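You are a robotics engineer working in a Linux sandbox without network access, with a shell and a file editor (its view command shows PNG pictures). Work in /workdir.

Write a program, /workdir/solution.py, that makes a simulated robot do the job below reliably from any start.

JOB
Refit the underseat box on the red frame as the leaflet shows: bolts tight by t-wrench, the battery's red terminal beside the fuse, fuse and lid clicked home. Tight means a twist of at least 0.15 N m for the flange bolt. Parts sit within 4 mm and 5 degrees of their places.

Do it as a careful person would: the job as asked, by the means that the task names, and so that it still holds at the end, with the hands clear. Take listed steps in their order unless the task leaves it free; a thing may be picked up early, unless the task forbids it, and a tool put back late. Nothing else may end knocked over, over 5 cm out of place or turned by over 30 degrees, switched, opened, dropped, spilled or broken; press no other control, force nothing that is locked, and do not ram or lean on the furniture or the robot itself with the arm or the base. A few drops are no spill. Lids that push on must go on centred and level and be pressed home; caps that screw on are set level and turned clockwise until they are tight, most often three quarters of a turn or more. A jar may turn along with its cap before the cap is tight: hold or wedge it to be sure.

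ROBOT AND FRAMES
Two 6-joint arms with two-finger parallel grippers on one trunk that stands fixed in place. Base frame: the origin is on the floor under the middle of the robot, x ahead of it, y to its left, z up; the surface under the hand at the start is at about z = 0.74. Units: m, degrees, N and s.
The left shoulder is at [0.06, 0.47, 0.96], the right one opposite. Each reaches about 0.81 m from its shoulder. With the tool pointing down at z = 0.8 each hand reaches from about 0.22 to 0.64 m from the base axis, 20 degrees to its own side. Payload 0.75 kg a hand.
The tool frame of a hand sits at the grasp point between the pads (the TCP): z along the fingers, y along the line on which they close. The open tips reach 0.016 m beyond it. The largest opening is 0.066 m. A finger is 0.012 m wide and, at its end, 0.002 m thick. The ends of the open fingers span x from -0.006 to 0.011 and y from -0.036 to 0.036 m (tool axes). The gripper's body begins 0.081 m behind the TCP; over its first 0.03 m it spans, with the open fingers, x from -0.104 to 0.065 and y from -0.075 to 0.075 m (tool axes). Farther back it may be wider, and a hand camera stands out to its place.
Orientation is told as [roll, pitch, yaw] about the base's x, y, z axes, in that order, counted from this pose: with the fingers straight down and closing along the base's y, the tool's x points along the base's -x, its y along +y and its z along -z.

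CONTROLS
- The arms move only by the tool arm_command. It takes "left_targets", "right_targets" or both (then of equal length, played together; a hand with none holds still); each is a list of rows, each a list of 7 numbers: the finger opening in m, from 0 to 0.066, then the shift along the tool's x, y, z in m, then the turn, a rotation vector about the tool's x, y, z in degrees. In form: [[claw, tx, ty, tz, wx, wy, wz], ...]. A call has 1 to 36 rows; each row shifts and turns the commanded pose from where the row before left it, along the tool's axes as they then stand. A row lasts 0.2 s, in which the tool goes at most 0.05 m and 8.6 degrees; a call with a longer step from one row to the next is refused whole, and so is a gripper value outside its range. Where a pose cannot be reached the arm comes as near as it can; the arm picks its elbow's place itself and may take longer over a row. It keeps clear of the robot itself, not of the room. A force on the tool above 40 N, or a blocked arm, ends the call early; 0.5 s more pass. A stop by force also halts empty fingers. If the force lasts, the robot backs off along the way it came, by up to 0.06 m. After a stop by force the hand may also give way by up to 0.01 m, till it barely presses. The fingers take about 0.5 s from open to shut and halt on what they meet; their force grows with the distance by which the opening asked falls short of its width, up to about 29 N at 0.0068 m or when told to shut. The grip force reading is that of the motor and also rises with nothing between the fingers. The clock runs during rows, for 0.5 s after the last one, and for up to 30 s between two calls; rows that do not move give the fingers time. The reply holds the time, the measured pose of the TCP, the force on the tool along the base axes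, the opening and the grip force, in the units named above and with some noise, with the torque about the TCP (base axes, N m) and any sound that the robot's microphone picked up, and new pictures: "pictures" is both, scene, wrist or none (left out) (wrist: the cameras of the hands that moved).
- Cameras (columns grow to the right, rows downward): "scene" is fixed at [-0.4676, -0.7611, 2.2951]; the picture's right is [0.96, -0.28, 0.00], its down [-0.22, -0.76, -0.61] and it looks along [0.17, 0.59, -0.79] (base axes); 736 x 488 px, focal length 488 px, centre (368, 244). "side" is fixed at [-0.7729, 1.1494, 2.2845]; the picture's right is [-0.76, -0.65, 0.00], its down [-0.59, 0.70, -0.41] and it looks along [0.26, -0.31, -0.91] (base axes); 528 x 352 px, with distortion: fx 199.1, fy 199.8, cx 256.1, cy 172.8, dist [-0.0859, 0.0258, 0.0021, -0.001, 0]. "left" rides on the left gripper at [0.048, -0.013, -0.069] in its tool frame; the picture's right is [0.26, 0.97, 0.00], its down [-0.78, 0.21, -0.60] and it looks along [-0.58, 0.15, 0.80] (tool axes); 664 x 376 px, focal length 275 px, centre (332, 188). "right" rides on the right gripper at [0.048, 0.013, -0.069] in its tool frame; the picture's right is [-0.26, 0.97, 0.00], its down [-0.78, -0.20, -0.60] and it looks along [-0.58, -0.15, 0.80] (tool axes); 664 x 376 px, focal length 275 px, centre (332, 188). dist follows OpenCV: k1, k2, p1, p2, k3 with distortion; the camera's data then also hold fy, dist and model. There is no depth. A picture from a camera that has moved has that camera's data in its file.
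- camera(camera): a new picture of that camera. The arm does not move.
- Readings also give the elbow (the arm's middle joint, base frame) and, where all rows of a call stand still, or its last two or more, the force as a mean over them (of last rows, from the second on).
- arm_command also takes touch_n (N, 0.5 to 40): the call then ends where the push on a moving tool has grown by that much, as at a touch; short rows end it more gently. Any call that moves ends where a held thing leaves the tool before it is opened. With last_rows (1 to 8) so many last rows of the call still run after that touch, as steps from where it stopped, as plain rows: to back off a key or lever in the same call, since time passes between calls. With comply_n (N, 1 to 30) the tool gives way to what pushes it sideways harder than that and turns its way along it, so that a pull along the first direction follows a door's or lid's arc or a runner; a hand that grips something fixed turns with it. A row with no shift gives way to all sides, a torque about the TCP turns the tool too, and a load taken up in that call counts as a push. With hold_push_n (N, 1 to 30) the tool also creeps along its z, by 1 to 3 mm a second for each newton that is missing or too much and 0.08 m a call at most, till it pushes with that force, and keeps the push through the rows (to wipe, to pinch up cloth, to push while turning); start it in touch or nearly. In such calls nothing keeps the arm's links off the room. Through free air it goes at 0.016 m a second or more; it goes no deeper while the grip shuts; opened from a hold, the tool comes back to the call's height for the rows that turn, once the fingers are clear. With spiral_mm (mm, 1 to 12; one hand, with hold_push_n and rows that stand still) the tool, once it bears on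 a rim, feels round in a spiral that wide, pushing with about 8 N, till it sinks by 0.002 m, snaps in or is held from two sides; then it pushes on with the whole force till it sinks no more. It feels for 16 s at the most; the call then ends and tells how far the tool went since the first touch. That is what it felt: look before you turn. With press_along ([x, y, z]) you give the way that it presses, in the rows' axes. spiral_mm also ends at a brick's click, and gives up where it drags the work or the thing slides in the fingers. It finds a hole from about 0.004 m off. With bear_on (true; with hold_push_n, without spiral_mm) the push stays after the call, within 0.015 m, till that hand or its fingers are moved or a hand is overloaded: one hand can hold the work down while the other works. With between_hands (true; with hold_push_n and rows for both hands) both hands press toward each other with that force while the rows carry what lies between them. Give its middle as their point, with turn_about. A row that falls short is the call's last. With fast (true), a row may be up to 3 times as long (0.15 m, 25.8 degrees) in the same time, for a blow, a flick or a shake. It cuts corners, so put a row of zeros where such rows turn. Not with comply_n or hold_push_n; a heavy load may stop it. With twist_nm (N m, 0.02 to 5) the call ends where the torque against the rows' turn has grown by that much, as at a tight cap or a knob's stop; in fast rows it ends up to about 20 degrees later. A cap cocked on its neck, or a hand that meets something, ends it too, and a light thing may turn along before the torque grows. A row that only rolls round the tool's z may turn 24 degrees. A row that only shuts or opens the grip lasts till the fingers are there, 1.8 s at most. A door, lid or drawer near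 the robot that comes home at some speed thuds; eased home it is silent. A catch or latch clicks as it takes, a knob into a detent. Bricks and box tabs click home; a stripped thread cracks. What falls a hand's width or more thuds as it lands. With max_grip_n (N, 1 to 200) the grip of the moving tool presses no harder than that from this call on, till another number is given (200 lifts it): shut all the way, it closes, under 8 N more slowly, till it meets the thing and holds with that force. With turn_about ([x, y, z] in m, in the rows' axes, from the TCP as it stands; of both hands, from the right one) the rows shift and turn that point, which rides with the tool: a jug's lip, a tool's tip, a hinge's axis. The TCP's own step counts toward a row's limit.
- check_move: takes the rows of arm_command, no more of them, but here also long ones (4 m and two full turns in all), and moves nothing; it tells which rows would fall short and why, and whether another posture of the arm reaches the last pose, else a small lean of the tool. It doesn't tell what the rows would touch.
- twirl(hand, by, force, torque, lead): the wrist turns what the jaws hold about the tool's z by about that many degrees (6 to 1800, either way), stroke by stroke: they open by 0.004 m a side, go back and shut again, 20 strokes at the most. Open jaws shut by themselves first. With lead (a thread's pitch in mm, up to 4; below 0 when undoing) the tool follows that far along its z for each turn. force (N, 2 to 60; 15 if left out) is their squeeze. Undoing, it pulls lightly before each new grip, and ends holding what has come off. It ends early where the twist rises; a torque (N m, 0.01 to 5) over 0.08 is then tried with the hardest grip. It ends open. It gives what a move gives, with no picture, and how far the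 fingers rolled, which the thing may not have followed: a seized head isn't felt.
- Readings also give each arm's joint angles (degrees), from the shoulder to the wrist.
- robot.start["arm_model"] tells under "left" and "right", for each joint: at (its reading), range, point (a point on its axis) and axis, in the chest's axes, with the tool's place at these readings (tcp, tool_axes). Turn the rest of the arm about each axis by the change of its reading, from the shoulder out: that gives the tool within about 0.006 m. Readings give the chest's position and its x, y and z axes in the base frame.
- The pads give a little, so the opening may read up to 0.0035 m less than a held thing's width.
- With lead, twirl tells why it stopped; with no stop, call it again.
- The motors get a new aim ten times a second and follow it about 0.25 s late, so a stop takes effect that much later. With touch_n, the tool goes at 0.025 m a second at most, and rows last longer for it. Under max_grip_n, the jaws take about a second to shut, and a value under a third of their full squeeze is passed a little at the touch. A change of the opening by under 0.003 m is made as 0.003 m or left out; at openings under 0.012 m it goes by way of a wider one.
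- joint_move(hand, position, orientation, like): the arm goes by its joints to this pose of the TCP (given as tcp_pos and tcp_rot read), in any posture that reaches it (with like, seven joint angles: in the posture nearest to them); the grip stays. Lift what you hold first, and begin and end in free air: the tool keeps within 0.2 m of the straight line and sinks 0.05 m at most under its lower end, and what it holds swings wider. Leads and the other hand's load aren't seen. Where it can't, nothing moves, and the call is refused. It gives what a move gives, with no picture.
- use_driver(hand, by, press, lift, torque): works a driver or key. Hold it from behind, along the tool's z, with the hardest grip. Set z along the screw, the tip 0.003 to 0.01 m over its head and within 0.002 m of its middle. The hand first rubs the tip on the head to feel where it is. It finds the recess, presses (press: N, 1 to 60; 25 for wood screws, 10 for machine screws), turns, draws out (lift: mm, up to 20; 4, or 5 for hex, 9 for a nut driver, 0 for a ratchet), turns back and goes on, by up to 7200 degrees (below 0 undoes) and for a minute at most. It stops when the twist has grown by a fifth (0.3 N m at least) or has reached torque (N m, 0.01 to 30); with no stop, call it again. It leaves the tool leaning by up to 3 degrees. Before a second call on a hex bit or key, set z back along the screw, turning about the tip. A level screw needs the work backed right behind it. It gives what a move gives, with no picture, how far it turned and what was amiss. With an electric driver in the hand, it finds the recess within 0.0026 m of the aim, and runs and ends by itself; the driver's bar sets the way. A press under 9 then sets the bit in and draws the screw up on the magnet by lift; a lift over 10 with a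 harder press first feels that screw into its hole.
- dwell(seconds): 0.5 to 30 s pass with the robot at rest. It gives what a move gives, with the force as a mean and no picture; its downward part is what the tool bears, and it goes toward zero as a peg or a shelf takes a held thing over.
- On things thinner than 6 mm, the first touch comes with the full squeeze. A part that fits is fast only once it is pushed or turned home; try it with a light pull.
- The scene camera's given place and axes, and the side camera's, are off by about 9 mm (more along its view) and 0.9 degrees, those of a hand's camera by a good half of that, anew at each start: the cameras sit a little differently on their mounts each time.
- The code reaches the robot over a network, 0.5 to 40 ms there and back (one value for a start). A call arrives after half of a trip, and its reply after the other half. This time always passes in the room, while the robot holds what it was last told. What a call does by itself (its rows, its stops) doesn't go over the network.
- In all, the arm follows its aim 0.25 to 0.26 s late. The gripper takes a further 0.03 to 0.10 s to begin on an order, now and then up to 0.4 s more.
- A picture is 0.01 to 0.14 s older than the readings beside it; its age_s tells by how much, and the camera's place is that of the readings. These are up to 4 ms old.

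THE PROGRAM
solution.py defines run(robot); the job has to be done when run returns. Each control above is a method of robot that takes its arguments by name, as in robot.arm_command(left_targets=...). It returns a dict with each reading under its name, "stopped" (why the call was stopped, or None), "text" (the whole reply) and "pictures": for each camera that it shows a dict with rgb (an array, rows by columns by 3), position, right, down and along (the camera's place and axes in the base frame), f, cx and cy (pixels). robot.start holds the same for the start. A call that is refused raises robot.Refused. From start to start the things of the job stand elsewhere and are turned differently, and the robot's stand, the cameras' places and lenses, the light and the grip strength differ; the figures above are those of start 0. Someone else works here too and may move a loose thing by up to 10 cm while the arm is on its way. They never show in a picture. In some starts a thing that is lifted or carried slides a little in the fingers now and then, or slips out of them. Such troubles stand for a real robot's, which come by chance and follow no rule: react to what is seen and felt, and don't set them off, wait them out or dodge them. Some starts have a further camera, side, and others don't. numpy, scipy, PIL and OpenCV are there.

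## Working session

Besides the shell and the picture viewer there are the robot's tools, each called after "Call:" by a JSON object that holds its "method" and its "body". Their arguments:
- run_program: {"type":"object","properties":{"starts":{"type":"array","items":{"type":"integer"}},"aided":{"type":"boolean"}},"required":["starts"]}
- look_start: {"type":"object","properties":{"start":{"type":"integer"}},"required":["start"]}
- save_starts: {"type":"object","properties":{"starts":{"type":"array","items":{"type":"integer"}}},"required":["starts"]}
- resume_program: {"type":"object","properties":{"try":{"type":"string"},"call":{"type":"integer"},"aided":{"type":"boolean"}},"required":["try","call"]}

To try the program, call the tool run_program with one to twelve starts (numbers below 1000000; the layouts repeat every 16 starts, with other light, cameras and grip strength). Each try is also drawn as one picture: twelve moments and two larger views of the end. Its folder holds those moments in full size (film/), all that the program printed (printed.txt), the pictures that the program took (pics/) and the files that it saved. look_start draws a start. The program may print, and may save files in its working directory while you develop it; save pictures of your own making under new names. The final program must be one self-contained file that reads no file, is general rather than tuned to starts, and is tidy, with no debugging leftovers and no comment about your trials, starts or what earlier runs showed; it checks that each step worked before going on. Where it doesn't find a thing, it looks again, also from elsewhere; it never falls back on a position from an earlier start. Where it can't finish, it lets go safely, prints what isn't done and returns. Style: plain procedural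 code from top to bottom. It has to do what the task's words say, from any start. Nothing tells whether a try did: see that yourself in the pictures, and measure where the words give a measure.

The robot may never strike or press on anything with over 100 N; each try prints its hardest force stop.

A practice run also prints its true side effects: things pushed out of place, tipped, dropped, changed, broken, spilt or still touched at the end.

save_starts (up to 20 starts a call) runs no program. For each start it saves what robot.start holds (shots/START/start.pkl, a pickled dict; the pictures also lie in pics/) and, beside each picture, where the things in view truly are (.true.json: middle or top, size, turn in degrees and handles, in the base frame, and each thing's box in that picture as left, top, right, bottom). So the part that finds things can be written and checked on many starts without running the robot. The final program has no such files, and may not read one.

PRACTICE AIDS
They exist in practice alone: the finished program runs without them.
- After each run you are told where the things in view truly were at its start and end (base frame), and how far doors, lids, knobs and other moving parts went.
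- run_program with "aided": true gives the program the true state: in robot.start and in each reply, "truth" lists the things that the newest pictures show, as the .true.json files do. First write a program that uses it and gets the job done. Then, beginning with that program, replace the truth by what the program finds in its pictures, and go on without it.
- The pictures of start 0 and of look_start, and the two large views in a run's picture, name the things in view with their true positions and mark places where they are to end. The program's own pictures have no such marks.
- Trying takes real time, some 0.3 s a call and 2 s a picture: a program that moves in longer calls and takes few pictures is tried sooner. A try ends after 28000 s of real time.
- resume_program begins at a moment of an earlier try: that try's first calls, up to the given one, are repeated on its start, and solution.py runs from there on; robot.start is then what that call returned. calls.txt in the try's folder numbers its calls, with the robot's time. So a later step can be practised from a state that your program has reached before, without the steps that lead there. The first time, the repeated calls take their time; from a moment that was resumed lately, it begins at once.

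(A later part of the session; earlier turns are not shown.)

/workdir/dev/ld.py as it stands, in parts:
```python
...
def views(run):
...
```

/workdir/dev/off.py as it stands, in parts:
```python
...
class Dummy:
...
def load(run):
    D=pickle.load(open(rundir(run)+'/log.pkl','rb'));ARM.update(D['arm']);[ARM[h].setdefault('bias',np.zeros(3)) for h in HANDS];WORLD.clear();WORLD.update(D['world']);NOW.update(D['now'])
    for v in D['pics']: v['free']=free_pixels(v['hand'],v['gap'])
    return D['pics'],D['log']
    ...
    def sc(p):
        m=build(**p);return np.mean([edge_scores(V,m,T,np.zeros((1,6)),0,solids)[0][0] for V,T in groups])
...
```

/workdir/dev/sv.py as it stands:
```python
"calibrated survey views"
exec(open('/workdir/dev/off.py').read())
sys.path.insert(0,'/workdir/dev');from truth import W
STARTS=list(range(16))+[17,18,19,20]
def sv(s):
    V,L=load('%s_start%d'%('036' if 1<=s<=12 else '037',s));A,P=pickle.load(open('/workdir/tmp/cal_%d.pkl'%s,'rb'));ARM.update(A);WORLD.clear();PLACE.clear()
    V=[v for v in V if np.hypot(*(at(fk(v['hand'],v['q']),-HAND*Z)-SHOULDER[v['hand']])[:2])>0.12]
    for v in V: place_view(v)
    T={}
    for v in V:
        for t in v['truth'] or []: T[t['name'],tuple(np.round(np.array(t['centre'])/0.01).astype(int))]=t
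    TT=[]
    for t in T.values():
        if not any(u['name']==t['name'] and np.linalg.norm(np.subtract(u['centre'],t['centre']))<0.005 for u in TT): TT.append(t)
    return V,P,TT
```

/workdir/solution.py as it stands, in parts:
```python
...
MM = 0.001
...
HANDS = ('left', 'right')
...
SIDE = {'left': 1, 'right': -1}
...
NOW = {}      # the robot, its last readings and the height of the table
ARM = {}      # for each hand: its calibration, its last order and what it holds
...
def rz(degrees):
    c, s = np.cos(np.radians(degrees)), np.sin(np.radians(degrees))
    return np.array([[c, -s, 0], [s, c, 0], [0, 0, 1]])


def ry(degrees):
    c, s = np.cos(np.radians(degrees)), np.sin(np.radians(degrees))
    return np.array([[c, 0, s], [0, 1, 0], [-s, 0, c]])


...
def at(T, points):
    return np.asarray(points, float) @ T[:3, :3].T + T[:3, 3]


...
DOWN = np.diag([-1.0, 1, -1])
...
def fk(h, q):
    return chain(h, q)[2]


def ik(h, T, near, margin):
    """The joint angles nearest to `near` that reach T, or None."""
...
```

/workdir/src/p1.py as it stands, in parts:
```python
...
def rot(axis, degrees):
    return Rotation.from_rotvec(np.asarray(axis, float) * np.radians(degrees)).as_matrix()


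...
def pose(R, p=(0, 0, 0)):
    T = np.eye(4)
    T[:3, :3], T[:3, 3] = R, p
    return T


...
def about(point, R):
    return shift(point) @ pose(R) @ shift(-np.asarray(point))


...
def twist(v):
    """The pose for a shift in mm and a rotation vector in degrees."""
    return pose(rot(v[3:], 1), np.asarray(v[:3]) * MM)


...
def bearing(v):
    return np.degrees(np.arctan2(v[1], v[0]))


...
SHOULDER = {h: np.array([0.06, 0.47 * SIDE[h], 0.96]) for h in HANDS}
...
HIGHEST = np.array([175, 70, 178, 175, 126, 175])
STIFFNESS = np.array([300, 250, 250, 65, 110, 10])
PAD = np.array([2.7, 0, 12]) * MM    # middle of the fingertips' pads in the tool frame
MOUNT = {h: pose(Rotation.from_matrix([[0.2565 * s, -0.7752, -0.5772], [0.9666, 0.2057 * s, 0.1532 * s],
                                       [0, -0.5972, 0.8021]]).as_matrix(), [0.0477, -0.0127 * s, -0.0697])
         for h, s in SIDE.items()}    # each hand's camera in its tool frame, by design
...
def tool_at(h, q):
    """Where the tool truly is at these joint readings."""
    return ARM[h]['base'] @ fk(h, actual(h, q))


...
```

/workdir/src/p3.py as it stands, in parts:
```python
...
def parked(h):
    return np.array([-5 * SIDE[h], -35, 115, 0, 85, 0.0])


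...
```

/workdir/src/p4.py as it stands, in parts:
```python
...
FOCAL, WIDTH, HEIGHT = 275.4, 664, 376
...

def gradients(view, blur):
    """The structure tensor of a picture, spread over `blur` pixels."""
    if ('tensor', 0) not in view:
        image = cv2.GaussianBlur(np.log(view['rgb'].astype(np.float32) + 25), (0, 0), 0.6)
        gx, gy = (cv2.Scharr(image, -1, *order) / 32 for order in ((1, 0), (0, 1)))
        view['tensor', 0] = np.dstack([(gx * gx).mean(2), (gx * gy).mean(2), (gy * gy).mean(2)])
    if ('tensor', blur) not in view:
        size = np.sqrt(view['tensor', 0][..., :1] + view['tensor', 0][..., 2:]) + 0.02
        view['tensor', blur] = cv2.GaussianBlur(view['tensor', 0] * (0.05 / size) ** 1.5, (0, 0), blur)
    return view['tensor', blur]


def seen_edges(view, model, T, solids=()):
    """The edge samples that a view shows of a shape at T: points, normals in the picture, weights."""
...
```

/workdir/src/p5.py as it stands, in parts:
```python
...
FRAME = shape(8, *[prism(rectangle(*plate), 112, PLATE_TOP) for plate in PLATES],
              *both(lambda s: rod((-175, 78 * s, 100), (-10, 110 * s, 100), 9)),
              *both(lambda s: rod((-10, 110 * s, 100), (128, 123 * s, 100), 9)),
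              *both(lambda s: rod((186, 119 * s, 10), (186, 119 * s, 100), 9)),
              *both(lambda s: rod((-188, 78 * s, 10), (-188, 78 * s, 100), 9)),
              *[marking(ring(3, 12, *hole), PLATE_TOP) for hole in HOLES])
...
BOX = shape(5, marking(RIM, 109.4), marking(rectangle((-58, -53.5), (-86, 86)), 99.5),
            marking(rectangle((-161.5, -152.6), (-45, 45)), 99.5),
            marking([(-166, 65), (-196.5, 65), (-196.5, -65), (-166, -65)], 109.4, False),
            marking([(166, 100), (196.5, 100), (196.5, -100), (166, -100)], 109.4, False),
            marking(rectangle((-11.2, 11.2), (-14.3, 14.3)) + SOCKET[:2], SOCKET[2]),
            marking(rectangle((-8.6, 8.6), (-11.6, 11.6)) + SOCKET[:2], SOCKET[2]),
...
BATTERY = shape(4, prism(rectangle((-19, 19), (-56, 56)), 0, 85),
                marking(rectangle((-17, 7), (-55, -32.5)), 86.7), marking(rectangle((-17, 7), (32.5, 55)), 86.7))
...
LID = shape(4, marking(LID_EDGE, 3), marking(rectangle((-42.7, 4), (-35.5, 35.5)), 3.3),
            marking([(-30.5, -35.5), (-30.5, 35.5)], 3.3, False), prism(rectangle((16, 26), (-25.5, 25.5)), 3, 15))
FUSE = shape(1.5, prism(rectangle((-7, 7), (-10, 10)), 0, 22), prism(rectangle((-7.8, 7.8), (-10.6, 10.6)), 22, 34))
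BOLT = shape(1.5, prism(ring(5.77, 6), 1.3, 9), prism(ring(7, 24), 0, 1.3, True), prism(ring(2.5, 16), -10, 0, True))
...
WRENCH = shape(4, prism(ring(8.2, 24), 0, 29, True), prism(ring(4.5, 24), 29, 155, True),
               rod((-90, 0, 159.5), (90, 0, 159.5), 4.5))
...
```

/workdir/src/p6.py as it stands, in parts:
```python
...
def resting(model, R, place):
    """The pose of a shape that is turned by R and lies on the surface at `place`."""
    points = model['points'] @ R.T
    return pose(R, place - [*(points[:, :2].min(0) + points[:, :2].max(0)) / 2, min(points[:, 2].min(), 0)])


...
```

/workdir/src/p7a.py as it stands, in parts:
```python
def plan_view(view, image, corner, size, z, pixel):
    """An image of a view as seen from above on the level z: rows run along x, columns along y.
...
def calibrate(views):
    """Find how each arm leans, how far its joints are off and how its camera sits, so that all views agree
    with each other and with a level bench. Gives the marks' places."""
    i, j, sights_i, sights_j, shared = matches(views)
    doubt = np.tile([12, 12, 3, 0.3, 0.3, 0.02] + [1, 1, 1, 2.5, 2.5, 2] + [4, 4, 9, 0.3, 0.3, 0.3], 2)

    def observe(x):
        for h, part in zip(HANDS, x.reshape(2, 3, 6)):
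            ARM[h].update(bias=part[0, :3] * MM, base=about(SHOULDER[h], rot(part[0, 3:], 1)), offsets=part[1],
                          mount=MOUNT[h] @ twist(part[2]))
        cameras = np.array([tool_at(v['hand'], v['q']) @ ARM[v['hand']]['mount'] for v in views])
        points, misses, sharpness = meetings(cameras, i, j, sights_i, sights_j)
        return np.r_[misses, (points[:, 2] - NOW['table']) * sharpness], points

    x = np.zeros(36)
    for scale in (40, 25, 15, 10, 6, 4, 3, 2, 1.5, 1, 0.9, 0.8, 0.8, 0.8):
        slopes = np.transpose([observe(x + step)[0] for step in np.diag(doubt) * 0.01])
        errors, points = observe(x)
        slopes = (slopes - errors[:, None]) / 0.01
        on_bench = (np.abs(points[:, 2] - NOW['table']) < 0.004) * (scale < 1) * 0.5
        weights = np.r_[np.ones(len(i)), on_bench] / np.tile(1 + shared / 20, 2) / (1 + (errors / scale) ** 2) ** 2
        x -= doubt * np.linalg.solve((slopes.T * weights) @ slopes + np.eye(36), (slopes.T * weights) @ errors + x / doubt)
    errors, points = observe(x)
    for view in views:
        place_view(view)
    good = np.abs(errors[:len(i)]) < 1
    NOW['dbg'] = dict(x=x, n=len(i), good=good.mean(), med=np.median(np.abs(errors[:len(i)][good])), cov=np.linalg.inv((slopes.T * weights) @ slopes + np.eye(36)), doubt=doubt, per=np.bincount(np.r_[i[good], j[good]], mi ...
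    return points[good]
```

```bash
cd /workdir; export OMP_NUM_THREADS=1; cat > tmp/t18.py <<'E'
exec(open('/workdir/dev/sv.py').read())
for s in range(16):
    V,P,T=sv(s);print('---',s,W[s])
    for t in sorted(T,key=lambda t:t['name']): print('   ',t['name'][:22].ljust(22),t['centre'],t['yaw'],t['tilt'],t['size'] if s==0 else '')
E
python tmp/t18.py
```

```text
--- 0 (0.395, 0.54)
    battery lid            [0.597, 0.506, 0.749] 169.0 0 [0.106, 0.174, 0.019]
    coolant bottle         [0.382, -0.657, 1.059] 176.0 0 [0.117, 0.058, 0.223]
    flange bolt            [0.442, 0.474, 0.747] -140.0 106 [0.014, 0.014, 0.019]
    flange bolt            [0.388, 0.484, 0.755] -108.0 100 [0.014, 0.014, 0.019]
    flange bolt            [0.429, 0.415, 0.747] 37.0 106 [0.014, 0.014, 0.019]
    flange bolt            [0.363, 0.324, 0.755] 79.0 92 [0.014, 0.014, 0.019]
    fuse block             [0.307, 0.223, 0.748] -166.0 87 [0.016, 0.022, 0.034]
    leaflet                [0.794, 0.387, 0.873] -88.0 0 [0.42, 0.193, 0.265]
    lid                    [0.243, -0.661, 1.121] 177.0 0 [0.066, 0.066, 0.051]
    motor oil bottle       [0.094, -0.655, 1.059] -180.0 0 [0.117, 0.058, 0.223]
    motor oil bottle       [-0.044, -0.655, 1.059] 177.0 0 [0.117, 0.058, 0.223]
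    short t-wrench         [0.395, 0.54, 0.83] 0.0 0 [0.18, 0.017, 0.165]
    slim battery           [0.544, 0.352, 0.787] -114.0 0 [0.039, 0.113, 0.094]
    spray can              [0.243, -0.661, 1.037] 177.0 0 [0.066, 0.066, 0.179]
    underseat box          [0.55, -0.319, 0.795] -29.0 0 [0.393, 0.23, 0.11]
--- 1 (0.445, 0.39)
    battery lid            [0.589, 0.307, 0.749] -94.0 0 
    coolant bottle         [0.432, -0.807, 1.059] 176.0 0 
    flange bolt            [0.354, 0.322, 0.747] 143.0 106 
    flange bolt            [0.394, 0.195, 0.749] -175.0 180 
    flange bolt            [0.341, 0.216, 0.747] 139.0 106 
    flange bolt            [0.375, 0.156, 0.747] 147.0 106 
    fuse block             [0.472, 0.202, 0.753] 7.0 96 
    leaflet                [0.816, 0.107, 0.873] -95.0 0 
    lid                    [0.293, -0.811, 1.121] 177.0 0 
    lid                    [0.144, -0.805, 1.163] -180.0 0 
    lid                    [0.432, -0.807, 1.163] 176.0 0 
    motor oil bottle       [0.144, -0.805, 1.059] -180.0 0 
    short t-wrench         [0.445, 0.39, 0.83] 0.0 0 
    slim battery           [0.625, 0.154, 0.787] 74.0 0 
    spray can              [0.293, -0.811, 1.037] 177.0 0 
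    underseat box          [0.561, -0.474, 0.795] -5.0 0 
--- 2 (0.445, 0.39)
    battery lid            [0.574, 0.292, 0.749] -92.0 0 
    coolant bottle         [0.432, -0.807, 1.059] 176.0 0 
    flange bolt            [0.389, 0.214, 0.746] -146.0 65 
    flange bolt            [0.475, 0.179, 0.747] -126.0 106 
    flange bolt            [0.387, 0.081, 0.747] -46.0 106 
    flange bolt            [0.359, 0.253, 0.747] 128.0 106 
    fuse block             [0.352, 0.134, 0.748] -7.0 87 
    leaflet                [0.821, 0.039, 0.873] -90.0 0 
    lid                    [0.293, -0.811, 1.121] 177.0 0 
    lid                    [0.144, -0.805, 1.163] -180.0 0 
    lid                    [0.432, -0.807, 1.163] 176.0 0 
    motor oil bottle       [0.144, -0.805, 1.059] -180.0 0 
    short t-wrench         [0.445, 0.39, 0.83] 0.0 0 
    slim battery           [0.647, 0.164, 0.787] -49.0 0 
    spray can              [0.293, -0.811, 1.037] 177.0 0 
    underseat box          [0.626, -0.512, 0.795] 30.0 0 
--- 3 (0.395, 0.54)
    battery lid            [0.575, 0.446, 0.749] -97.0 0 
    coolant bottle         [0.382, -0.657, 1.059] 176.0 0 
    flange bolt            [0.454, 0.346, 0.747] -49.0 106 
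    flange bolt            [0.321, 0.437, 0.747] 127.0 106 
    flange bolt            [0.339, 0.399, 0.747] -32.0 100 
    flange bolt            [0.301, 0.259, 0.747] -92.0 106 
    fuse block             [0.497, 0.318, 0.748] 175.0 87 
    leaflet                [0.808, 0.279, 0.873] -87.0 0 
    lid                    [0.243, -0.661, 1.121] 177.0 0 
    lid                    [0.382, -0.657, 1.163] 176.0 0 
    lid                    [0.094, -0.655, 1.163] -180.0 0 
    motor oil bottle       [0.094, -0.655, 1.059] -180.0 0 
    motor oil bottle       [-0.044, -0.655, 1.059] 177.0 0 
    short t-wrench         [0.395, 0.54, 0.83] 0.0 0 
    slim battery           [0.627, 0.317, 0.787] -84.0 0 
    spray can              [0.243, -0.661, 1.037] 177.0 0 
    underseat box          [0.541, -0.334, 0.795] 166.0 0 
--- 4 (0.445, 0.44)
    battery lid            [0.633, 0.342, 0.749] -94.0 0 
    coolant bottle         [0.432, -0.757, 1.059] 176.0 0 
    flange bolt            [0.476, 0.361, 0.747] -93.0 106 
    flange bolt            [0.409, 0.264, 0.755] 166.0 107 
    flange bolt            [0.483, 0.251, 0.747] -37.0 100 
    flange bolt            [0.384, 0.184, 0.747] 22.0 106 
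    fuse block             [0.352, -0.098, 0.748] -123.0 87 
    leaflet                [0.875, 0.206, 0.873] -92.0 0 
    lid                    [0.293, -0.761, 1.121] 177.0 0 
    lid                    [0.432, -0.757, 1.163] 176.0 0 
    lid                    [0.006, -0.755, 1.163] 177.0 0 
    motor oil bottle       [0.144, -0.755, 1.059] -180.0 0 
    motor oil bottle       [0.006, -0.755, 1.059] 177.0 0 
    short t-wrench         [0.445, 0.44, 0.83] 0.0 0 
    slim battery           [0.663, 0.227, 0.787] -80.0 0 
    spray can              [0.293, -0.761, 1.037] 177.0 0 
    underseat box          [0.699, -0.452, 0.795] -178.0 0 
--- 5 (0.495, 0.49)
    battery lid            [0.651, 0.385, 0.749] -93.0 0 
    coolant bottle         [0.483, -0.706, 1.059] 176.0 0 
    flange bolt            [0.482, 0.405, 0.755] 114.0 100 
    flange bolt            [0.531, 0.334, 0.747] -146.0 106 
    flange bolt            [0.401, 0.307, 0.747] 124.0 106 
    flange bolt            [0.452, 0.215, 0.747] -144.0 106 
    fuse block             [0.381, 0.125, 0.748] 139.0 87 
    leaflet                [0.897, 0.225, 0.873] -92.0 0 
    lid                    [0.343, -0.711, 1.121] 177.0 0 
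    lid                    [0.194, -0.705, 1.163] -180.0 0 
    lid                    [0.483, -0.706, 1.163] 176.0 0 
    lid                    [0.056, -0.705, 1.163] 177.0 0 
    motor oil bottle       [0.194, -0.705, 1.059] -180.0 0 
    motor oil bottle       [0.056, -0.705, 1.059] 177.0 0 
    short t-wrench         [0.495, 0.49, 0.83] 0.0 0 
    slim battery           [0.719, 0.259, 0.787] -122.0 0 
    spray can              [0.343, -0.711, 1.037] 177.0 0 
    underseat box          [0.514, -0.381, 0.795] -94.0 0 
--- 6 (0.445, 0.49)
    battery lid            [0.625, 0.407, 0.749] 93.0 0 
    coolant bottle         [0.432, -0.707, 1.059] 176.0 0 
    flange bolt            [0.433, 0.433, 0.755] -62.0 100 
    flange bolt            [0.388, 0.273, 0.749] 158.0 180 
    flange bolt            [0.482, 0.327, 0.747] 84.0 106 
    flange bolt            [0.487, 0.235, 0.747] -132.0 106 
    fuse block             [0.501, 0.393, 0.748] -92.0 87 
    leaflet                [0.852, 0.289, 0.873] -94.0 0 
    lid                    [0.293, -0.711, 1.121] 177.0 0 
    lid                    [0.144, -0.705, 1.163] -180.0 0 
    lid                    [0.432, -0.707, 1.163] 176.0 0 
    lid                    [0.006, -0.705, 1.163] 177.0 0 
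    motor oil bottle       [0.144, -0.705, 1.059] -180.0 0 
    motor oil bottle       [0.006, -0.705, 1.059] 177.0 0 
    short t-wrench         [0.445, 0.49, 0.83] 0.0 0 
    slim battery           [0.635, 0.254, 0.787] -92.0 0 
    spray can              [0.293, -0.711, 1.037] 177.0 0 
    underseat box          [0.494, -0.441, 0.795] 26.0 0 
--- 7 (0.395, 0.44)
    battery lid            [0.617, 0.357, 0.749] -1.0 0 
    coolant bottle         [0.382, -0.757, 1.059] 176.0 0 
    flange bolt            [0.369, 0.386, 0.755] 167.0 106 
    flange bolt            [0.322, 0.339, 0.747] 51.0 106 
    flange bolt            [0.431, 0.241, 0.747] 139.0 106 
    flange bolt            [0.523, 0.297, 0.747] 129.0 106 
    fuse block             [0.424, 0.314, 0.753] 0.0 106 
    leaflet                [0.794, 0.161, 0.873] -89.0 0 
    lid                    [0.243, -0.761, 1.121] 177.0 0 
    lid                    [0.382, -0.757, 1.163] 176.0 0 
    lid                    [0.094, -0.755, 1.163] -180.0 0 
    motor oil bottle       [0.094, -0.755, 1.059] -180.0 0 
    motor oil bottle       [-0.044, -0.755, 1.059] 177.0 0 
    short t-wrench         [0.395, 0.44, 0.83] 0.0 0 
    slim battery           [0.605, 0.231, 0.787] -91.0 0 
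    spray can              [0.243, -0.761, 1.037] 177.0 0 
    underseat box          [0.606, -0.415, 0.795] -7.0 0 
--- 8 (0.345, 0.49)
    battery lid            [0.546, 0.447, 0.749] 146.0 0 
    coolant bottle         [0.332, -0.707, 1.059] 176.0 0 
    flange bolt            [0.321, 0.404, 0.755] -114.0 100 
    flange bolt            [0.414, 0.345, 0.747] 56.0 106 
    flange bolt            [0.282, 0.334, 0.747] -127.0 106 
    flange bolt            [0.274, 0.285, 0.747] 26.0 106 
    fuse block             [0.419, 0.27, 0.748] 106.0 87 
    leaflet                [0.774, 0.214, 0.873] -92.0 0 
    lid                    [0.332, -0.707, 1.163] 176.0 0 
    lid                    [0.193, -0.711, 1.121] 177.0 0 
    lid                    [0.044, -0.705, 1.163] -180.0 0 
    motor oil bottle       [0.044, -0.705, 1.059] -180.0 0 
    short t-wrench         [0.345, 0.49, 0.83] 0.0 0 
    slim battery           [0.521, 0.267, 0.787] -153.0 0 
    spray can              [0.193, -0.711, 1.037] 177.0 0 
    underseat box          [0.5, -0.385, 0.795] -77.0 0 
--- 9 (0.295, 0.39)
    battery lid            [0.445, 0.286, 0.749] -90.0 0 
    coolant bottle         [0.282, -0.807, 1.059] 176.0 0 
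    flange bolt            [0.418, 0.211, 0.747] 86.0 106 
    flange bolt            [0.331, 0.22, 0.746] -38.0 65 
    flange bolt            [0.309, 0.125, 0.747] -130.0 106 
    flange bolt            [0.321, 0.325, 0.75] 29.0 175 
    fuse block             [0.465, 0.394, 0.748] 80.0 87 
    leaflet                [0.713, 0.119, 0.873] -90.0 0 
    lid                    [0.282, -0.807, 1.163] 176.0 0 
    lid                    [0.143, -0.811, 1.121] 177.0 0 
    short t-wrench         [0.295, 0.39, 0.83] 0.0 0 
    slim battery           [0.536, 0.149, 0.787] -97.0 0 
    spray can              [0.143, -0.811, 1.037] 177.0 0 
    underseat box          [0.579, -0.433, 0.795] -178.0 0 
--- 10 (0.345, 0.39)
    battery lid            [0.56, 0.34, 0.749] 72.0 0 
    coolant bottle         [0.332, -0.807, 1.059] 176.0 0 
    flange bolt            [0.399, 0.213, 0.747] 168.0 101 
    flange bolt            [0.412, 0.188, 0.747] 164.0 100 
    flange bolt            [0.363, 0.265, 0.755] -104.0 100 
    flange bolt            [0.298, 0.242, 0.749] 158.0 177 
    fuse block             [0.405, 0.282, 0.748] -127.0 87 
    leaflet                [0.78, 0.187, 0.873] -90.0 0 
    lid                    [0.044, -0.805, 1.163] -180.0 0 
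    lid                    [0.193, -0.811, 1.121] 177.0 0 
    motor oil bottle       [0.044, -0.805, 1.059] -180.0 0 
    short t-wrench         [0.345, 0.39, 0.83] 0.0 0 
    slim battery           [0.514, 0.165, 0.787] -18.0 0 
    spray can              [0.193, -0.811, 1.037] 177.0 0 
    underseat box          [0.521, -0.479, 0.795] -136.0 0 
--- 11 (0.395, 0.44)
    battery lid            [0.583, 0.337, 0.749] -90.0 0 
    coolant bottle         [0.383, -0.756, 1.059] 176.0 0 
    flange bolt            [0.461, 0.221, 0.747] -127.0 106 
    flange bolt            [0.46, 0.188, 0.747] 104.0 106 
    flange bolt            [0.427, 0.347, 0.746] -48.0 65 
    flange bolt            [0.36, 0.284, 0.755] -17.0 100 
    fuse block             [0.307, 0.36, 0.748] -142.0 87 
    leaflet                [0.817, 0.18, 0.873] -89.0 0 
    lid                    [0.243, -0.761, 1.121] 177.0 0 
    lid                    [0.383, -0.756, 1.163] 176.0 0 
    lid                    [0.094, -0.755, 1.163] -180.0 0 
    lid                    [-0.044, -0.755, 1.163] 177.0 0 
    motor oil bottle       [0.094, -0.755, 1.059] -180.0 0 
    motor oil bottle       [-0.044, -0.755, 1.059] 177.0 0 
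    short t-wrench         [0.395, 0.44, 0.83] 0.0 0 
    slim battery           [0.635, 0.206, 0.787] 61.0 0 
    spray can              [0.243, -0.761, 1.037] 177.0 0 
    underseat box          [0.428, -0.434, 0.795] 88.0 0 
--- 12 (0.445, 0.54)
    battery lid            [0.586, 0.446, 0.749] -92.0 0 
    coolant bottle         [0.433, -0.656, 1.059] 176.0 0 
    flange bolt            [0.457, 0.403, 0.755] 93.0 100 
    flange bolt            [0.363, 0.358, 0.747] 162.0 106 
    flange bolt            [0.394, 0.39, 0.747] -129.0 99 
    flange bolt            [0.356, 0.312, 0.747] -118.0 106 
    fuse block             [0.693, 0.316, 0.748] -48.0 87 
    leaflet                [0.866, 0.314, 0.873] -91.0 0 
    lid                    [0.293, -0.661, 1.121] 177.0 0 
    lid                    [0.144, -0.655, 1.163] -180.0 0 
    lid                    [0.433, -0.656, 1.163] 176.0 0 
    lid                    [0.006, -0.655, 1.163] 177.0 0 
    motor oil bottle       [0.144, -0.655, 1.059] -180.0 0 
    motor oil bottle       [0.006, -0.655, 1.059] 177.0 0 
    short t-wrench         [0.445, 0.54, 0.83] 0.0 0 
    slim battery           [0.55, 0.326, 0.787] -111.0 0 
    spray can              [0.293, -0.661, 1.037] 177.0 0 
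    underseat box          [0.598, -0.349, 0.795] 161.0 0 
--- 13 (0.395, 0.54)
    battery lid            [0.597, 0.517, 0.749] 160.0 0 
    coolant bottle         [0.382, -0.657, 1.059] 176.0 0 
    flange bolt            [0.403, 0.461, 0.755] 101.0 100 
    flange bolt            [0.397, 0.283, 0.747] -118.0 106 
    flange bolt            [0.493, 0.35, 0.747] -136.0 106 
    flange bolt            [0.423, 0.368, 0.749] -1.0 180 
    fuse block             [0.518, 0.188, 0.758] 119.0 87 
    leaflet                [0.814, 0.333, 0.873] -93.0 0 
    lid                    [0.243, -0.661, 1.121] 177.0 0 
    lid                    [0.382, -0.657, 1.163] 176.0 0 
    lid                    [0.094, -0.655, 1.163] -180.0 0 
    lid                    [-0.044, -0.655, 1.163] 177.0 0 
    motor oil bottle       [0.094, -0.655, 1.059] -180.0 0 
    motor oil bottle       [-0.044, -0.655, 1.059] 177.0 0 
    short t-wrench         [0.395, 0.54, 0.83] 0.0 0 
    slim battery           [0.606, 0.329, 0.787] -71.0 0 
    spray can              [0.243, -0.661, 1.037] 177.0 0 
    underseat box          [0.468, -0.344, 0.795] -19.0 0 
--- 14 (0.395, 0.34)
    battery lid            [0.61, 0.293, 0.749] 139.0 0 
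    coolant bottle         [0.383, -0.856, 1.059] 176.0 0 
    flange bolt            [0.432, 0.277, 0.747] 115.0 100 
    flange bolt            [0.438, 0.132, 0.746] 65.0 65 
    flange bolt            [0.517, 0.166, 0.747] 52.0 106 
    flange bolt            [0.389, 0.081, 0.747] 78.0 100 
    fuse block             [0.318, 0.099, 0.748] 106.0 87 
    leaflet                [0.819, 0.1, 0.873] -90.0 0 
    lid                    [0.243, -0.861, 1.121] 177.0 0 
    lid                    [0.383, -0.856, 1.163] 176.0 0 
    short t-wrench         [0.395, 0.34, 0.83] 0.0 0 
    slim battery           [0.639, 0.103, 0.787] 13.0 0 
    spray can              [0.243, -0.861, 1.037] 177.0 0 
    underseat box          [0.531, -0.471, 0.795] -7.0 0 
--- 15 (0.395, 0.44)
    battery lid            [0.605, 0.358, 0.749] -81.0 0 
    coolant bottle         [0.382, -0.757, 1.059] 176.0 0 
    flange bolt            [0.327, 0.301, 0.747] 118.0 106 
    flange bolt            [0.456, 0.285, 0.746] -167.0 64 
    flange bolt            [0.442, 0.234, 0.747] 55.0 106 
    flange bolt            [0.489, 0.187, 0.747] 36.0 106 
    fuse block             [0.285, 0.104, 0.748] 148.0 87 
    leaflet                [0.813, 0.193, 0.873] -89.0 0 
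    lid                    [0.243, -0.761, 1.121] 177.0 0 
    lid                    [0.382, -0.757, 1.163] 176.0 0 
    lid                    [0.094, -0.755, 1.163] -180.0 0 
    motor oil bottle       [0.094, -0.755, 1.059] -180.0 0 
    short t-wrench         [0.395, 0.44, 0.83] 0.0 0 
    slim battery           [0.595, 0.213, 0.787] 94.0 0 
    spray can              [0.243, -0.761, 1.037] 177.0 0 
    underseat box          [0.527, -0.423, 0.795] 178.0 0 
```

```bash
cd /workdir; export OMP_NUM_THREADS=1; cat > src/p7b.py <<'E'


# ----------------------------------------------------------- finding things

def edge_map(views, corner, size, z, pixel):
    """The edges that the views agree on at the level z, each as a vector with twice the angle of its normal."""
    total, count = np.zeros((*size, 2), np.float32), np.zeros((*size, 1), np.float32)
    for view in views:
        flat, covered, _ = plan_view(view, log_image(view), corner, size, z, pixel)
        gy, gx = (cv2.Scharr(flat, -1, *order) / 32 for order in ((1, 0), (0, 1)))
        xx, xy, yy = (cv2.transform(p, np.full((1, 3), 1 / 3)) for p in (gx * gx, gx * gy, gy * gy))
        covered = cv2.erode(np.uint8(covered), np.ones((3, 3)))[..., None]
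        strength = np.sqrt(xx + yy) + 1e-6
        total += np.dstack([xx - yy, 2 * xy]) * covered / (strength * (strength + 0.04))[..., None]
        count += covered
    return total / (count + 1)


def candidates(views, model, R, centre, reach, count, floor=0):
    """Where a shape, turned by R and then about the vertical, may lie within `reach` of a place: the
    edges that it shows from above are matched with those of the views."""
    P = resting(model, R, np.zeros(3))
    above = dict(camera=pose(DOWN, 0.8 * Z), free=np.ones((HEIGHT, WIDTH)))
    points, normals, weights = seen_edges(above, model, P)
    height = points[(np.abs(points[:, 2:] - points[:, 2]) < 0.003) @ weights == 0][:0]
    near = np.abs(points[:, 2:] - points[:, 2]) < 0.0045
    chosen = near[np.argmax(near @ weights)]
    points, normals, weights = points[chosen], normals[chosen] * [-1, 1], weights[chosen]
    radius = np.linalg.norm(points[:, :2], axis=1).max()
    pixel = np.clip(radius / 40, MM, 2 * MM)
    half = int(radius / pixel) + 3
    corner = np.asarray(centre[:2]) - reach - half * pixel
    size = tuple(int(n) for n in 2 * (reach * np.ones(2) / pixel + half) + 1)
    edges = edge_map(views, corner, size, NOW['table'] + floor + points[:, 2].mean(), pixel)
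    best, best_yaw = -1, 0
    for yaw in np.arange(0, 360, np.degrees(2.5 * pixel / radius)):
        template = np.zeros((2 * half + 1, 2 * half + 1, 2), np.float32)
        double = np.radians(2 * (bearing(normals.T) + yaw))
        cells = np.round(points @ rz(yaw).T / pixel).astype(int) + half
        np.add.at(template, (cells[:, 0], cells[:, 1]), np.c_[np.cos(double), np.sin(double)] * weights[:, None])
        match = cv2.matchTemplate(edges, cv2.GaussianBlur(template, (0, 0), 0.8), cv2.TM_CCORR) / weights.sum()
        best, best_yaw = np.maximum(best, match), np.where(match > best, yaw, best_yaw)
    peaks = np.argwhere(best == cv2.dilate(best, np.ones((13, 13))))
    peaks = peaks[np.argsort(-best[tuple(peaks.T)])[:count]]
    NOW['dbg'] = edges, best, best[tuple(peaks.T)]
    return [pose(rz(best_yaw[i, j]), np.r_[corner + (np.array([i, j]) + half) * pixel, NOW['table'] + floor]) @ P
            for i, j in peaks]
E
python - <<'E'
def sub(f,a,b):
    s=open(f).read();assert s.count(a)==1,(f,a,s.count(a));open(f,'w').write(s.replace(a,b))
sub('/workdir/src/p7b.py',"    height = points[(np.abs(points[:, 2:] - points[:, 2]) < 0.003) @ weights == 0][:0]\n","")
sub('/workdir/src/p4.py','''def gradients(view, blur):''','''def log_image(view):
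    return cv2.GaussianBlur(np.log(view['rgb'].astype(np.float32) + 25), (0, 0), 0.6)


def gradients(view, blur):''')
sub('/workdir/src/p4.py','''        image = cv2.GaussianBlur(np.log(view['rgb'].astype(np.float32) + 25), (0, 0), 0.6)
        gx, gy = (cv2.Scharr(image, -1, *order)''','''        gx, gy = (cv2.Scharr(log_image(view), -1, *order)''')
E
cat > tmp/t19.py <<'E'
exec(open('/workdir/dev/sv.py').read())
N={'box':'underseat box','battery':'slim battery','lid':'battery lid','fuse':'fuse block','bolt':'flange bolt','wrench':'short t-wrench','frame':None}
M=dict(box=BOX,battery=BATTERY,lid=LID,fuse=FUSE,bolt=BOLT,wrench=WRENCH,frame=FRAME)
for s in map(int,sys.argv[2:]):
    V,P,T=sv(s)
    for k in sys.argv[1].split(','):
        t=time.time();R={'fuse':ry(87),'bolt':ry(106)}.get(k,np.eye(3))
        C=candidates(V,M[k],R,np.array([0.52,0]),np.array([0.28,0.62]),60,0.008 if k=='wrench' else 0);sc=NOW['dbg'][2]
        tr=[np.array(u['centre'][:2]) for u in T if u['name']==N[k]] or [np.array(W[s])+[0.099,-0.4925]]
        out=[]
        for c in tr:
            d=[np.linalg.norm(at(A,(M[k]['points'].min(0)+M[k]['points'].max(0))/2)[:2]-c) for A in C];i=next((i for i,x in enumerate(d) if x<0.012),None)
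            out.append('none' if i is None else 'rank %d (%.2f) d %.1f'%(i,sc[i],d[i]*1000))
        print(s,k,'t %.1f'%(time.time()-t),out,sc[:6].round(2),flush=True)
        if len(sys.argv)==3:
            e,b,_=NOW['dbg'];cv2.imwrite('/workdir/tmp/e_%s.png'%k,np.clip(np.linalg.norm(e,axis=2)*500,0,255).astype(np.uint8)[::-1,::-1])
E
python tmp/t19.py frame,box,battery,lid,wrench,fuse,bolt 0
```

```text
0 frame t 5.0 ['rank 0 (0.44) d 2.5'] [0.44 0.28 0.23 0.23 0.22 0.22]
0 box t 4.5 ['rank 0 (0.50) d 3.6'] [0.5  0.33 0.27 0.26 0.25 0.25]
0 battery t 2.9 ['rank 0 (0.44) d 3.0'] [0.44 0.25 0.24 0.17 0.17 0.16]
0 lid t 2.3 ['rank 0 (0.41) d 2.2'] [0.41 0.24 0.21 0.2  0.18 0.18]
0 wrench t 1.9 ['rank 0 (0.40) d 4.1'] [0.4  0.31 0.29 0.28 0.27 0.27]
0 fuse t 3.4 ['rank 0 (0.37) d 3.2'] [0.37 0.28 0.27 0.21 0.15 0.15]
0 bolt t 2.2 ['rank 17 (0.10) d 4.4', 'rank 12 (0.11) d 10.1', 'rank 1 (0.13) d 2.0', 'rank 39 (0.08) d 10.7'] [0.13 0.13 0.12 0.12 0.12 0.12]
```

```bash
cd /workdir; export OMP_NUM_THREADS=1; (python tmp/t19.py frame,box,battery,lid,wrench,fuse 1 2 3 4 5 6 7 8 9 10 > tmp/o1.txt &  python tmp/t19.py frame,box,battery,lid,wrench,fuse 11 12 13 14 15 17 18 19 20 > tmp/o2.txt; wait); sort -k2,2 -k1,1n tmp/o1.txt tmp/o2.txt
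```

```text
1 battery t 3.1 ['rank 0 (0.41) d 3.0'] [0.41 0.22 0.21 0.21 0.2  0.2 ]
2 battery t 3.2 ['rank 0 (0.41) d 0.6'] [0.41 0.24 0.23 0.2  0.19 0.19]
3 battery t 3.1 ['rank 0 (0.39) d 2.6'] [0.39 0.19 0.19 0.18 0.18 0.17]
4 battery t 3.0 ['rank 0 (0.47) d 2.8'] [0.47 0.28 0.23 0.2  0.19 0.18]
5 battery t 2.9 ['rank 0 (0.43) d 2.5'] [0.43 0.24 0.23 0.2  0.18 0.18]
6 battery t 3.0 ['none'] [0.4  0.23 0.21 0.18 0.18 0.18]
7 battery t 2.9 ['rank 0 (0.48) d 2.1'] [0.48 0.27 0.24 0.2  0.2  0.18]
8 battery t 2.9 ['rank 0 (0.42) d 1.5'] [0.42 0.25 0.24 0.19 0.18 0.18]
9 battery t 3.0 ['rank 0 (0.46) d 2.7'] [0.46 0.26 0.24 0.18 0.18 0.18]
10 battery t 2.9 ['rank 0 (0.36) d 2.7'] [0.36 0.22 0.22 0.2  0.19 0.19]
11 battery t 3.1 ['rank 0 (0.46) d 5.7'] [0.46 0.26 0.26 0.18 0.18 0.18]
12 battery t 3.2 ['rank 0 (0.45) d 1.9'] [0.45 0.27 0.24 0.19 0.18 0.18]
13 battery t 3.1 ['rank 0 (0.44) d 0.4'] [0.44 0.26 0.22 0.18 0.18 0.18]
14 battery t 3.0 ['rank 0 (0.49) d 3.5'] [0.49 0.3  0.29 0.21 0.2  0.2 ]
15 battery t 2.9 ['none'] [0.37 0.21 0.2  0.2  0.19 0.19]
1 box t 4.7 ['rank 0 (0.49) d 3.0'] [0.49 0.36 0.29 0.28 0.25 0.23]
2 box t 4.8 ['rank 0 (0.46) d 0.0'] [0.46 0.35 0.28 0.25 0.25 0.23]
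3 box t 4.8 ['rank 0 (0.47) d 3.0'] [0.47 0.34 0.28 0.24 0.24 0.22]
4 box t 4.5 ['rank 0 (0.45) d 3.6'] [0.45 0.34 0.28 0.26 0.24 0.23]
5 box t 4.4 ['rank 0 (0.41) d 2.2'] [0.41 0.32 0.27 0.25 0.23 0.22]
6 box t 4.6 ['rank 0 (0.51) d 10.8'] [0.51 0.33 0.27 0.27 0.24 0.23]
7 box t 4.6 ['rank 0 (0.51) d 4.1'] [0.51 0.36 0.28 0.27 0.26 0.24]
8 box t 4.6 ['rank 0 (0.43) d 1.0'] [0.43 0.33 0.28 0.27 0.24 0.21]
9 box t 4.6 ['rank 0 (0.50) d 5.8'] [0.5  0.35 0.31 0.29 0.24 0.24]
10 box t 4.4 ['rank 0 (0.49) d 1.4'] [0.49 0.34 0.28 0.27 0.24 0.23]
11 box t 4.6 ['rank 0 (0.45) d 2.8'] [0.45 0.33 0.29 0.28 0.24 0.22]
12 box t 4.7 ['rank 0 (0.49) d 3.6'] [0.49 0.35 0.3  0.27 0.27 0.26]
13 box t 4.6 ['rank 0 (0.51) d 2.0'] [0.51 0.34 0.26 0.25 0.24 0.24]
14 box t 4.6 ['rank 0 (0.53) d 3.2'] [0.53 0.37 0.32 0.29 0.29 0.25]
15 box t 4.4 ['none'] [0.39 0.36 0.3  0.27 0.27 0.2 ]
1 frame t 5.5 ['rank 0 (0.49) d 3.2'] [0.49 0.39 0.31 0.25 0.24 0.23]
2 frame t 5.4 ['rank 0 (0.45) d 2.5'] [0.45 0.32 0.24 0.24 0.23 0.23]
3 frame t 5.5 ['rank 0 (0.43) d 2.1'] [0.43 0.28 0.24 0.24 0.24 0.24]
4 frame t 5.2 ['rank 0 (0.44) d 0.5'] [0.44 0.27 0.24 0.24 0.23 0.23]
5 frame t 5.1 ['rank 0 (0.41) d 2.1'] [0.41 0.26 0.23 0.23 0.23 0.22]
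6 frame t 5.2 ['none'] [0.41 0.27 0.26 0.25 0.24 0.24]
7 frame t 5.1 ['rank 0 (0.46) d 0.5'] [0.46 0.31 0.28 0.27 0.26 0.26]
8 frame t 5.2 ['rank 0 (0.46) d 3.2'] [0.46 0.3  0.29 0.29 0.29 0.28]
9 frame t 5.3 ['rank 0 (0.43) d 4.7'] [0.43 0.34 0.26 0.23 0.23 0.22]
10 frame t 5.2 ['rank 0 (0.42) d 4.0'] [0.42 0.29 0.29 0.29 0.27 0.26]
11 frame t 5.3 ['rank 0 (0.43) d 4.0'] [0.43 0.27 0.25 0.24 0.24 0.24]
12 frame t 5.3 ['rank 0 (0.45) d 2.1'] [0.45 0.31 0.23 0.23 0.23 0.23]
13 frame t 5.4 ['rank 0 (0.43) d 2.1'] [0.43 0.31 0.25 0.24 0.24 0.23]
14 frame t 5.2 ['rank 0 (0.48) d 2.1'] [0.48 0.28 0.27 0.26 0.25 0.24]
15 frame t 5.1 ['none'] [0.5  0.33 0.27 0.25 0.24 0.24]
1 fuse t 3.8 ['rank 0 (0.21) d 2.0'] [0.21 0.2  0.19 0.16 0.15 0.15]
2 fuse t 3.8 ['rank 0 (0.41) d 2.2'] [0.41 0.28 0.21 0.19 0.15 0.14]
3 fuse t 3.7 ['rank 0 (0.30) d 2.3'] [0.3  0.23 0.17 0.15 0.14 0.14]
4 fuse t 3.6 ['rank 0 (0.38) d 2.0'] [0.38 0.3  0.29 0.28 0.27 0.24]
5 fuse t 3.6 ['rank 0 (0.38) d 1.0'] [0.38 0.3  0.3  0.29 0.29 0.29]
6 fuse t 3.4 ['none'] [0.4  0.33 0.24 0.2  0.18 0.16]
7 fuse t 3.3 ['rank 0 (0.28) d 2.0'] [0.28 0.25 0.22 0.16 0.15 0.15]
8 fuse t 3.6 ['rank 0 (0.36) d 1.4'] [0.36 0.28 0.23 0.19 0.16 0.15]
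9 fuse t 3.5 ['rank 0 (0.37) d 3.2'] [0.37 0.3  0.29 0.23 0.15 0.14]
10 fuse t 3.7 ['rank 0 (0.27) d 2.0'] [0.27 0.26 0.25 0.23 0.21 0.16]
11 fuse t 3.7 ['rank 0 (0.39) d 4.1'] [0.39 0.29 0.29 0.28 0.27 0.27]
12 fuse t 3.9 ['rank 0 (0.20) d 2.0'] [0.2  0.19 0.19 0.18 0.17 0.14]
13 fuse t 3.5 ['rank 4 (0.14) d 1.0'] [0.18 0.18 0.18 0.16 0.14 0.14]
14 fuse t 3.5 ['rank 0 (0.38) d 2.8'] [0.38 0.32 0.28 0.25 0.15 0.15]
15 fuse t 3.7 ['rank 3 (0.30) d 7.6'] [0.41 0.32 0.31 0.3  0.29 0.29]
1 lid t 2.5 ['rank 0 (0.50) d 3.2'] [0.5  0.25 0.22 0.21 0.21 0.21]
2 lid t 2.5 ['rank 0 (0.47) d 0.0'] [0.47 0.24 0.22 0.21 0.2  0.2 ]
3 lid t 2.3 ['rank 0 (0.43) d 3.6'] [0.43 0.25 0.21 0.2  0.19 0.19]
4 lid t 2.5 ['rank 0 (0.46) d 2.2'] [0.46 0.26 0.23 0.19 0.19 0.19]
5 lid t 2.3 ['rank 0 (0.45) d 1.4'] [0.45 0.24 0.22 0.2  0.19 0.19]
6 lid t 2.4 ['none'] [0.45 0.24 0.23 0.21 0.19 0.19]
7 lid t 2.4 ['rank 0 (0.46) d 1.4'] [0.46 0.26 0.22 0.2  0.19 0.19]
8 lid t 2.4 ['rank 0 (0.49) d 1.0'] [0.49 0.23 0.2  0.19 0.19 0.19]
9 lid t 2.4 ['rank 0 (0.48) d 2.2'] [0.48 0.27 0.2  0.2  0.19 0.19]
10 lid t 2.4 ['rank 0 (0.44) d 4.5'] [0.44 0.24 0.22 0.2  0.19 0.19]
11 lid t 2.5 ['rank 0 (0.47) d 5.8'] [0.47 0.26 0.23 0.22 0.18 0.18]
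12 lid t 2.5 ['rank 0 (0.43) d 2.0'] [0.43 0.24 0.23 0.2  0.2  0.19]
13 lid t 2.4 ['rank 0 (0.43) d 1.4'] [0.43 0.25 0.24 0.22 0.21 0.19]
14 lid t 2.4 ['rank 0 (0.48) d 5.0'] [0.48 0.22 0.2  0.19 0.19 0.19]
15 lid t 2.4 ['none'] [0.46 0.25 0.22 0.21 0.2  0.2 ]
1 wrench t 2.2 ['rank 0 (0.42) d 2.2'] [0.42 0.38 0.32 0.32 0.27 0.27]
2 wrench t 2.3 ['rank 0 (0.50) d 1.0'] [0.5  0.39 0.27 0.26 0.26 0.25]
3 wrench t 2.2 ['rank 0 (0.44) d 1.0'] [0.44 0.38 0.31 0.31 0.3  0.3 ]
4 wrench t 2.2 ['rank 0 (0.46) d 2.2'] [0.46 0.36 0.36 0.33 0.33 0.28]
5 wrench t 2.1 ['rank 0 (0.48) d 1.0'] [0.48 0.29 0.27 0.27 0.27 0.25]
6 wrench t 2.1 ['none'] [0.44 0.33 0.28 0.28 0.28 0.28]
7 wrench t 1.9 ['rank 0 (0.45) d 2.2'] [0.45 0.33 0.33 0.3  0.3  0.3 ]
8 wrench t 2.2 ['rank 0 (0.51) d 2.2'] [0.51 0.33 0.32 0.31 0.3  0.3 ]
9 wrench t 2.2 ['rank 0 (0.48) d 1.0'] [0.48 0.38 0.38 0.32 0.31 0.29]
10 wrench t 2.1 ['rank 0 (0.43) d 3.0'] [0.43 0.36 0.36 0.36 0.35 0.34]
11 wrench t 2.2 ['rank 0 (0.44) d 5.0'] [0.44 0.4  0.4  0.33 0.27 0.27]
12 wrench t 2.3 ['rank 0 (0.45) d 1.0'] [0.45 0.35 0.34 0.34 0.31 0.3 ]
13 wrench t 2.1 ['rank 0 (0.44) d 1.0'] [0.44 0.33 0.32 0.32 0.32 0.32]
14 wrench t 2.1 ['rank 0 (0.47) d 3.6'] [0.47 0.35 0.33 0.33 0.33 0.33]
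15 wrench t 2.1 ['none'] [0.49 0.36 0.35 0.3  0.28 0.28]Traceback (most recent call last):
  File "/workdir/tmp/t19.py", line 9, in <module>
    tr=[np.array(u['centre'][:2]) for u in T if u['name']==N[k]] or [np.array(W[s])+[0.099,-0.4925]]
                                                                              ~^^^
IndexError: list index out of range
```

View /workdir/tmp/e_bolt.png

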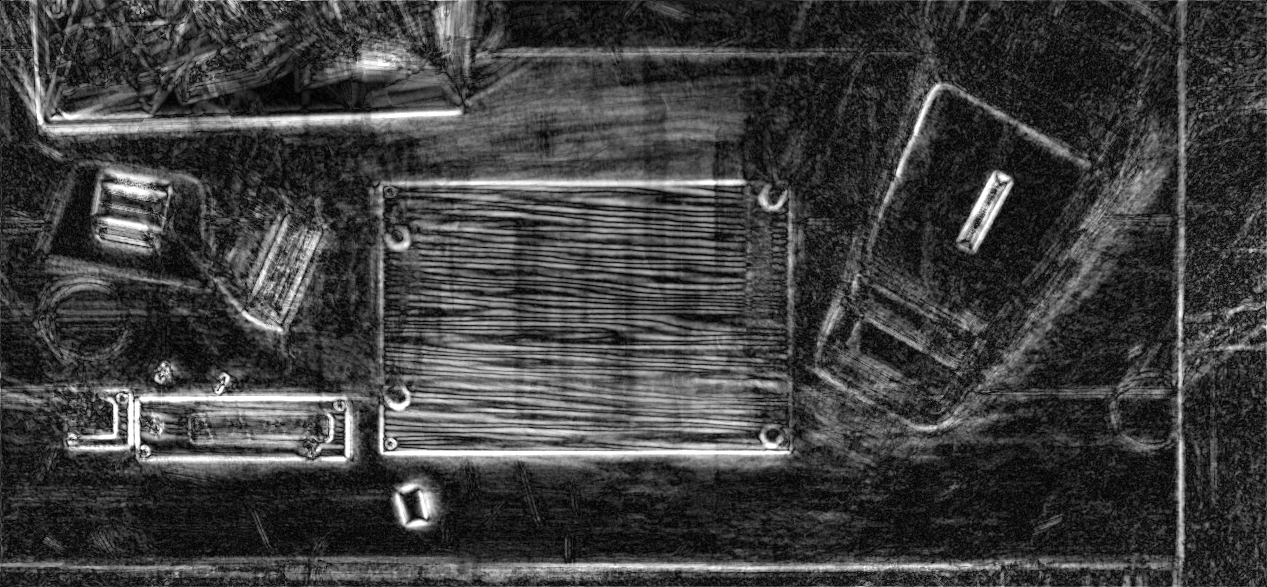

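```bash
cd /workdir; export OMP_NUM_THREADS=1; cat > tmp/t20.py <<'E'
exec(open('/workdir/dev/sv.py').read())
A=[pickle.load(open('/workdir/tmp/cal_%d.pkl'%s,'rb'))[0] for s in STARTS]
for z in(0.8,0.95):
  for x in(0.3,0.4,0.5):
    row=[]
    for y in(0.0,0.15,0.3,0.47):
        E=[]
        for a,s in zip(A,STARTS):
            if s in(6,15): continue
            ARM.update(a)
            for h in HANDS:
                q=ik(h,pose(DOWN,[x,y*SIDE[h],z]),parked(h),0)
                if q is not None: E.append((tool_at(h,q)-fk(h,q))[:3,3]*1000)
        row.append(np.sqrt(np.mean(np.square(E),0)).round(1) if E else None)
    print(z,x,*row)
for a,s in zip(A,STARTS):
    ARM.update(a);print(s,*[((tool_at(h,q)-fk(h,q))[:3,3]*1000).round(1) for h in HANDS for q in[ik(h,pose(DOWN,[0.4,0.15*SIDE[h],0.85]),parked(h),0)]])
E
python tmp/t20.py
```

```text
0.8 0.3 [3.5 5.6 1.8] [2.8 5.1 1.1] [2.2 3.8 0.7] [2.5 1.4 0.6]
0.8 0.4 [2.9 5.2 1.9] [2.3 4.6 1.3] [2.1 3.3 0.8] [2.5 1.6 0.7]
0.8 0.5 None [2.  4.2 1.5] [2.  3.  1.1] [2.4 1.8 1. ]
0.95 0.3 [3.4 5.7 1.8] [3.  5.  1.2] [2.6 3.7 0.8] [2.2 2.7 0.8]
0.95 0.4 None [2.3 4.5 1.3] [2.1 3.1 0.9] [2.2 2.  0.8]
0.95 0.5 None [1.8 4.2 1.5] [1.8 2.9 1.1] [2.2 1.8 1. ]
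0 [-0.3 -4.5  0.8] [ 2.  -5.2  1.1]
1 [-2.5 -3.8 -1.6] [-2.1  2.  -1.1]
2 [0.6 2.2 0.1] [ 1.3 -4.3 -0.6]
3 [-1.8 -2.2 -0.9] [-3.2  1.  -1.6]
4 [ 2.6 -1.9 -1.2] [-0.7 -3.  -0.3]
5 [2.7 2.1 0.8] [ 2.8 -2.1 -1.5]
6 [ 10.7 -11.8   1. ] [10.  -7.5 -0.9]
7 [-1.4 -3.8 -1.1] [-2.5  3.8 -0.8]
8 [-0.8 -1.   0.5] [ 3.4 -8.1  0.7]
9 [ 2.5  9.1 -0.1] [0.9 4.5 0.1]
10 [ -3.  -15.5   1.8] [ 1.1 -6.8  1.6]
11 [ 3.1 -0.9 -0.8] [ 3.2 -1.3 -1.4]
12 [-0.7  0.2  0.2] [-0.7 -5.4  0.8]
13 [-2.3 -0.2  2.4] [-1.9 -0.6  0.4]
14 [ 1.7 -4.2 -0.4] [-0.6 -0.7  0.3]
15 [ -3.6 -14.9  -2.2] [ -3.5 -13.7  -2.5]
17 [-3.3 -1.4 -3.9] [-2.4  4.9 -2.6]
18 [0.4 3.8 0.1] [ 1.4 -2.8 -0.7]
19 [-1.3  1.4 -0.4] [-1.7  4.6 -1. ]
20 [ 5.  -0.9 -1.4] [ 2.9 -1.5 -0. ]
```

```bash
cd /workdir; export OMP_NUM_THREADS=1; cat > dev/sub.py <<'E'
def sub(f,a,b):
    f='/workdir/'+f;s=open(f).read();assert s.count(a)==1,(f,a,s.count(a));open(f,'w').write(s.replace(a,b))
E
python - <<'E'
exec(open('/workdir/dev/sub.py').read())
sub('src/p7a.py',"np.tile([12, 12, 3, 0.3, 0.3, 0.02]","np.tile([1.5, 1.5, 1, 0.3, 0.3, 0.02]")
sub('src/p7a.py',"""            ARM[h].update(bias=part[0, :3] * MM, base=about(SHOULDER[h], rot(part[0, 3:], 1)), offsets=part[1],
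                          mount=MOUNT[h] @ twist(part[2]))
""","""            base = about(SHOULDER[h], rot(part[0, 3:], 1))
            bias = (fk(h, AHEAD) - base @ fk(h, AHEAD + part[1]))[:3, 3] + part[0, :3] * MM
            ARM[h].update(base=base, bias=bias, offsets=part[1], mount=MOUNT[h] @ twist(part[2]))
""")
sub('src/p1.py',"STIFFNESS =","AHEAD = np.array([0, 8, 131, 0, 41, 0])    # in this posture the fingertips are about where they are read\nSTIFFNESS =")
sub('tmp/t19.py',"W[s]","W[s%16]")
E
python - <<'E'
exec(open('/workdir/dev/sv.py').read())
print(ik('left',pose(DOWN,[0.36,0.47,0.82]),parked('left'),0))
E
```

```text
[  0.       8.775  130.5752   0.      40.6498   0.    ]
```

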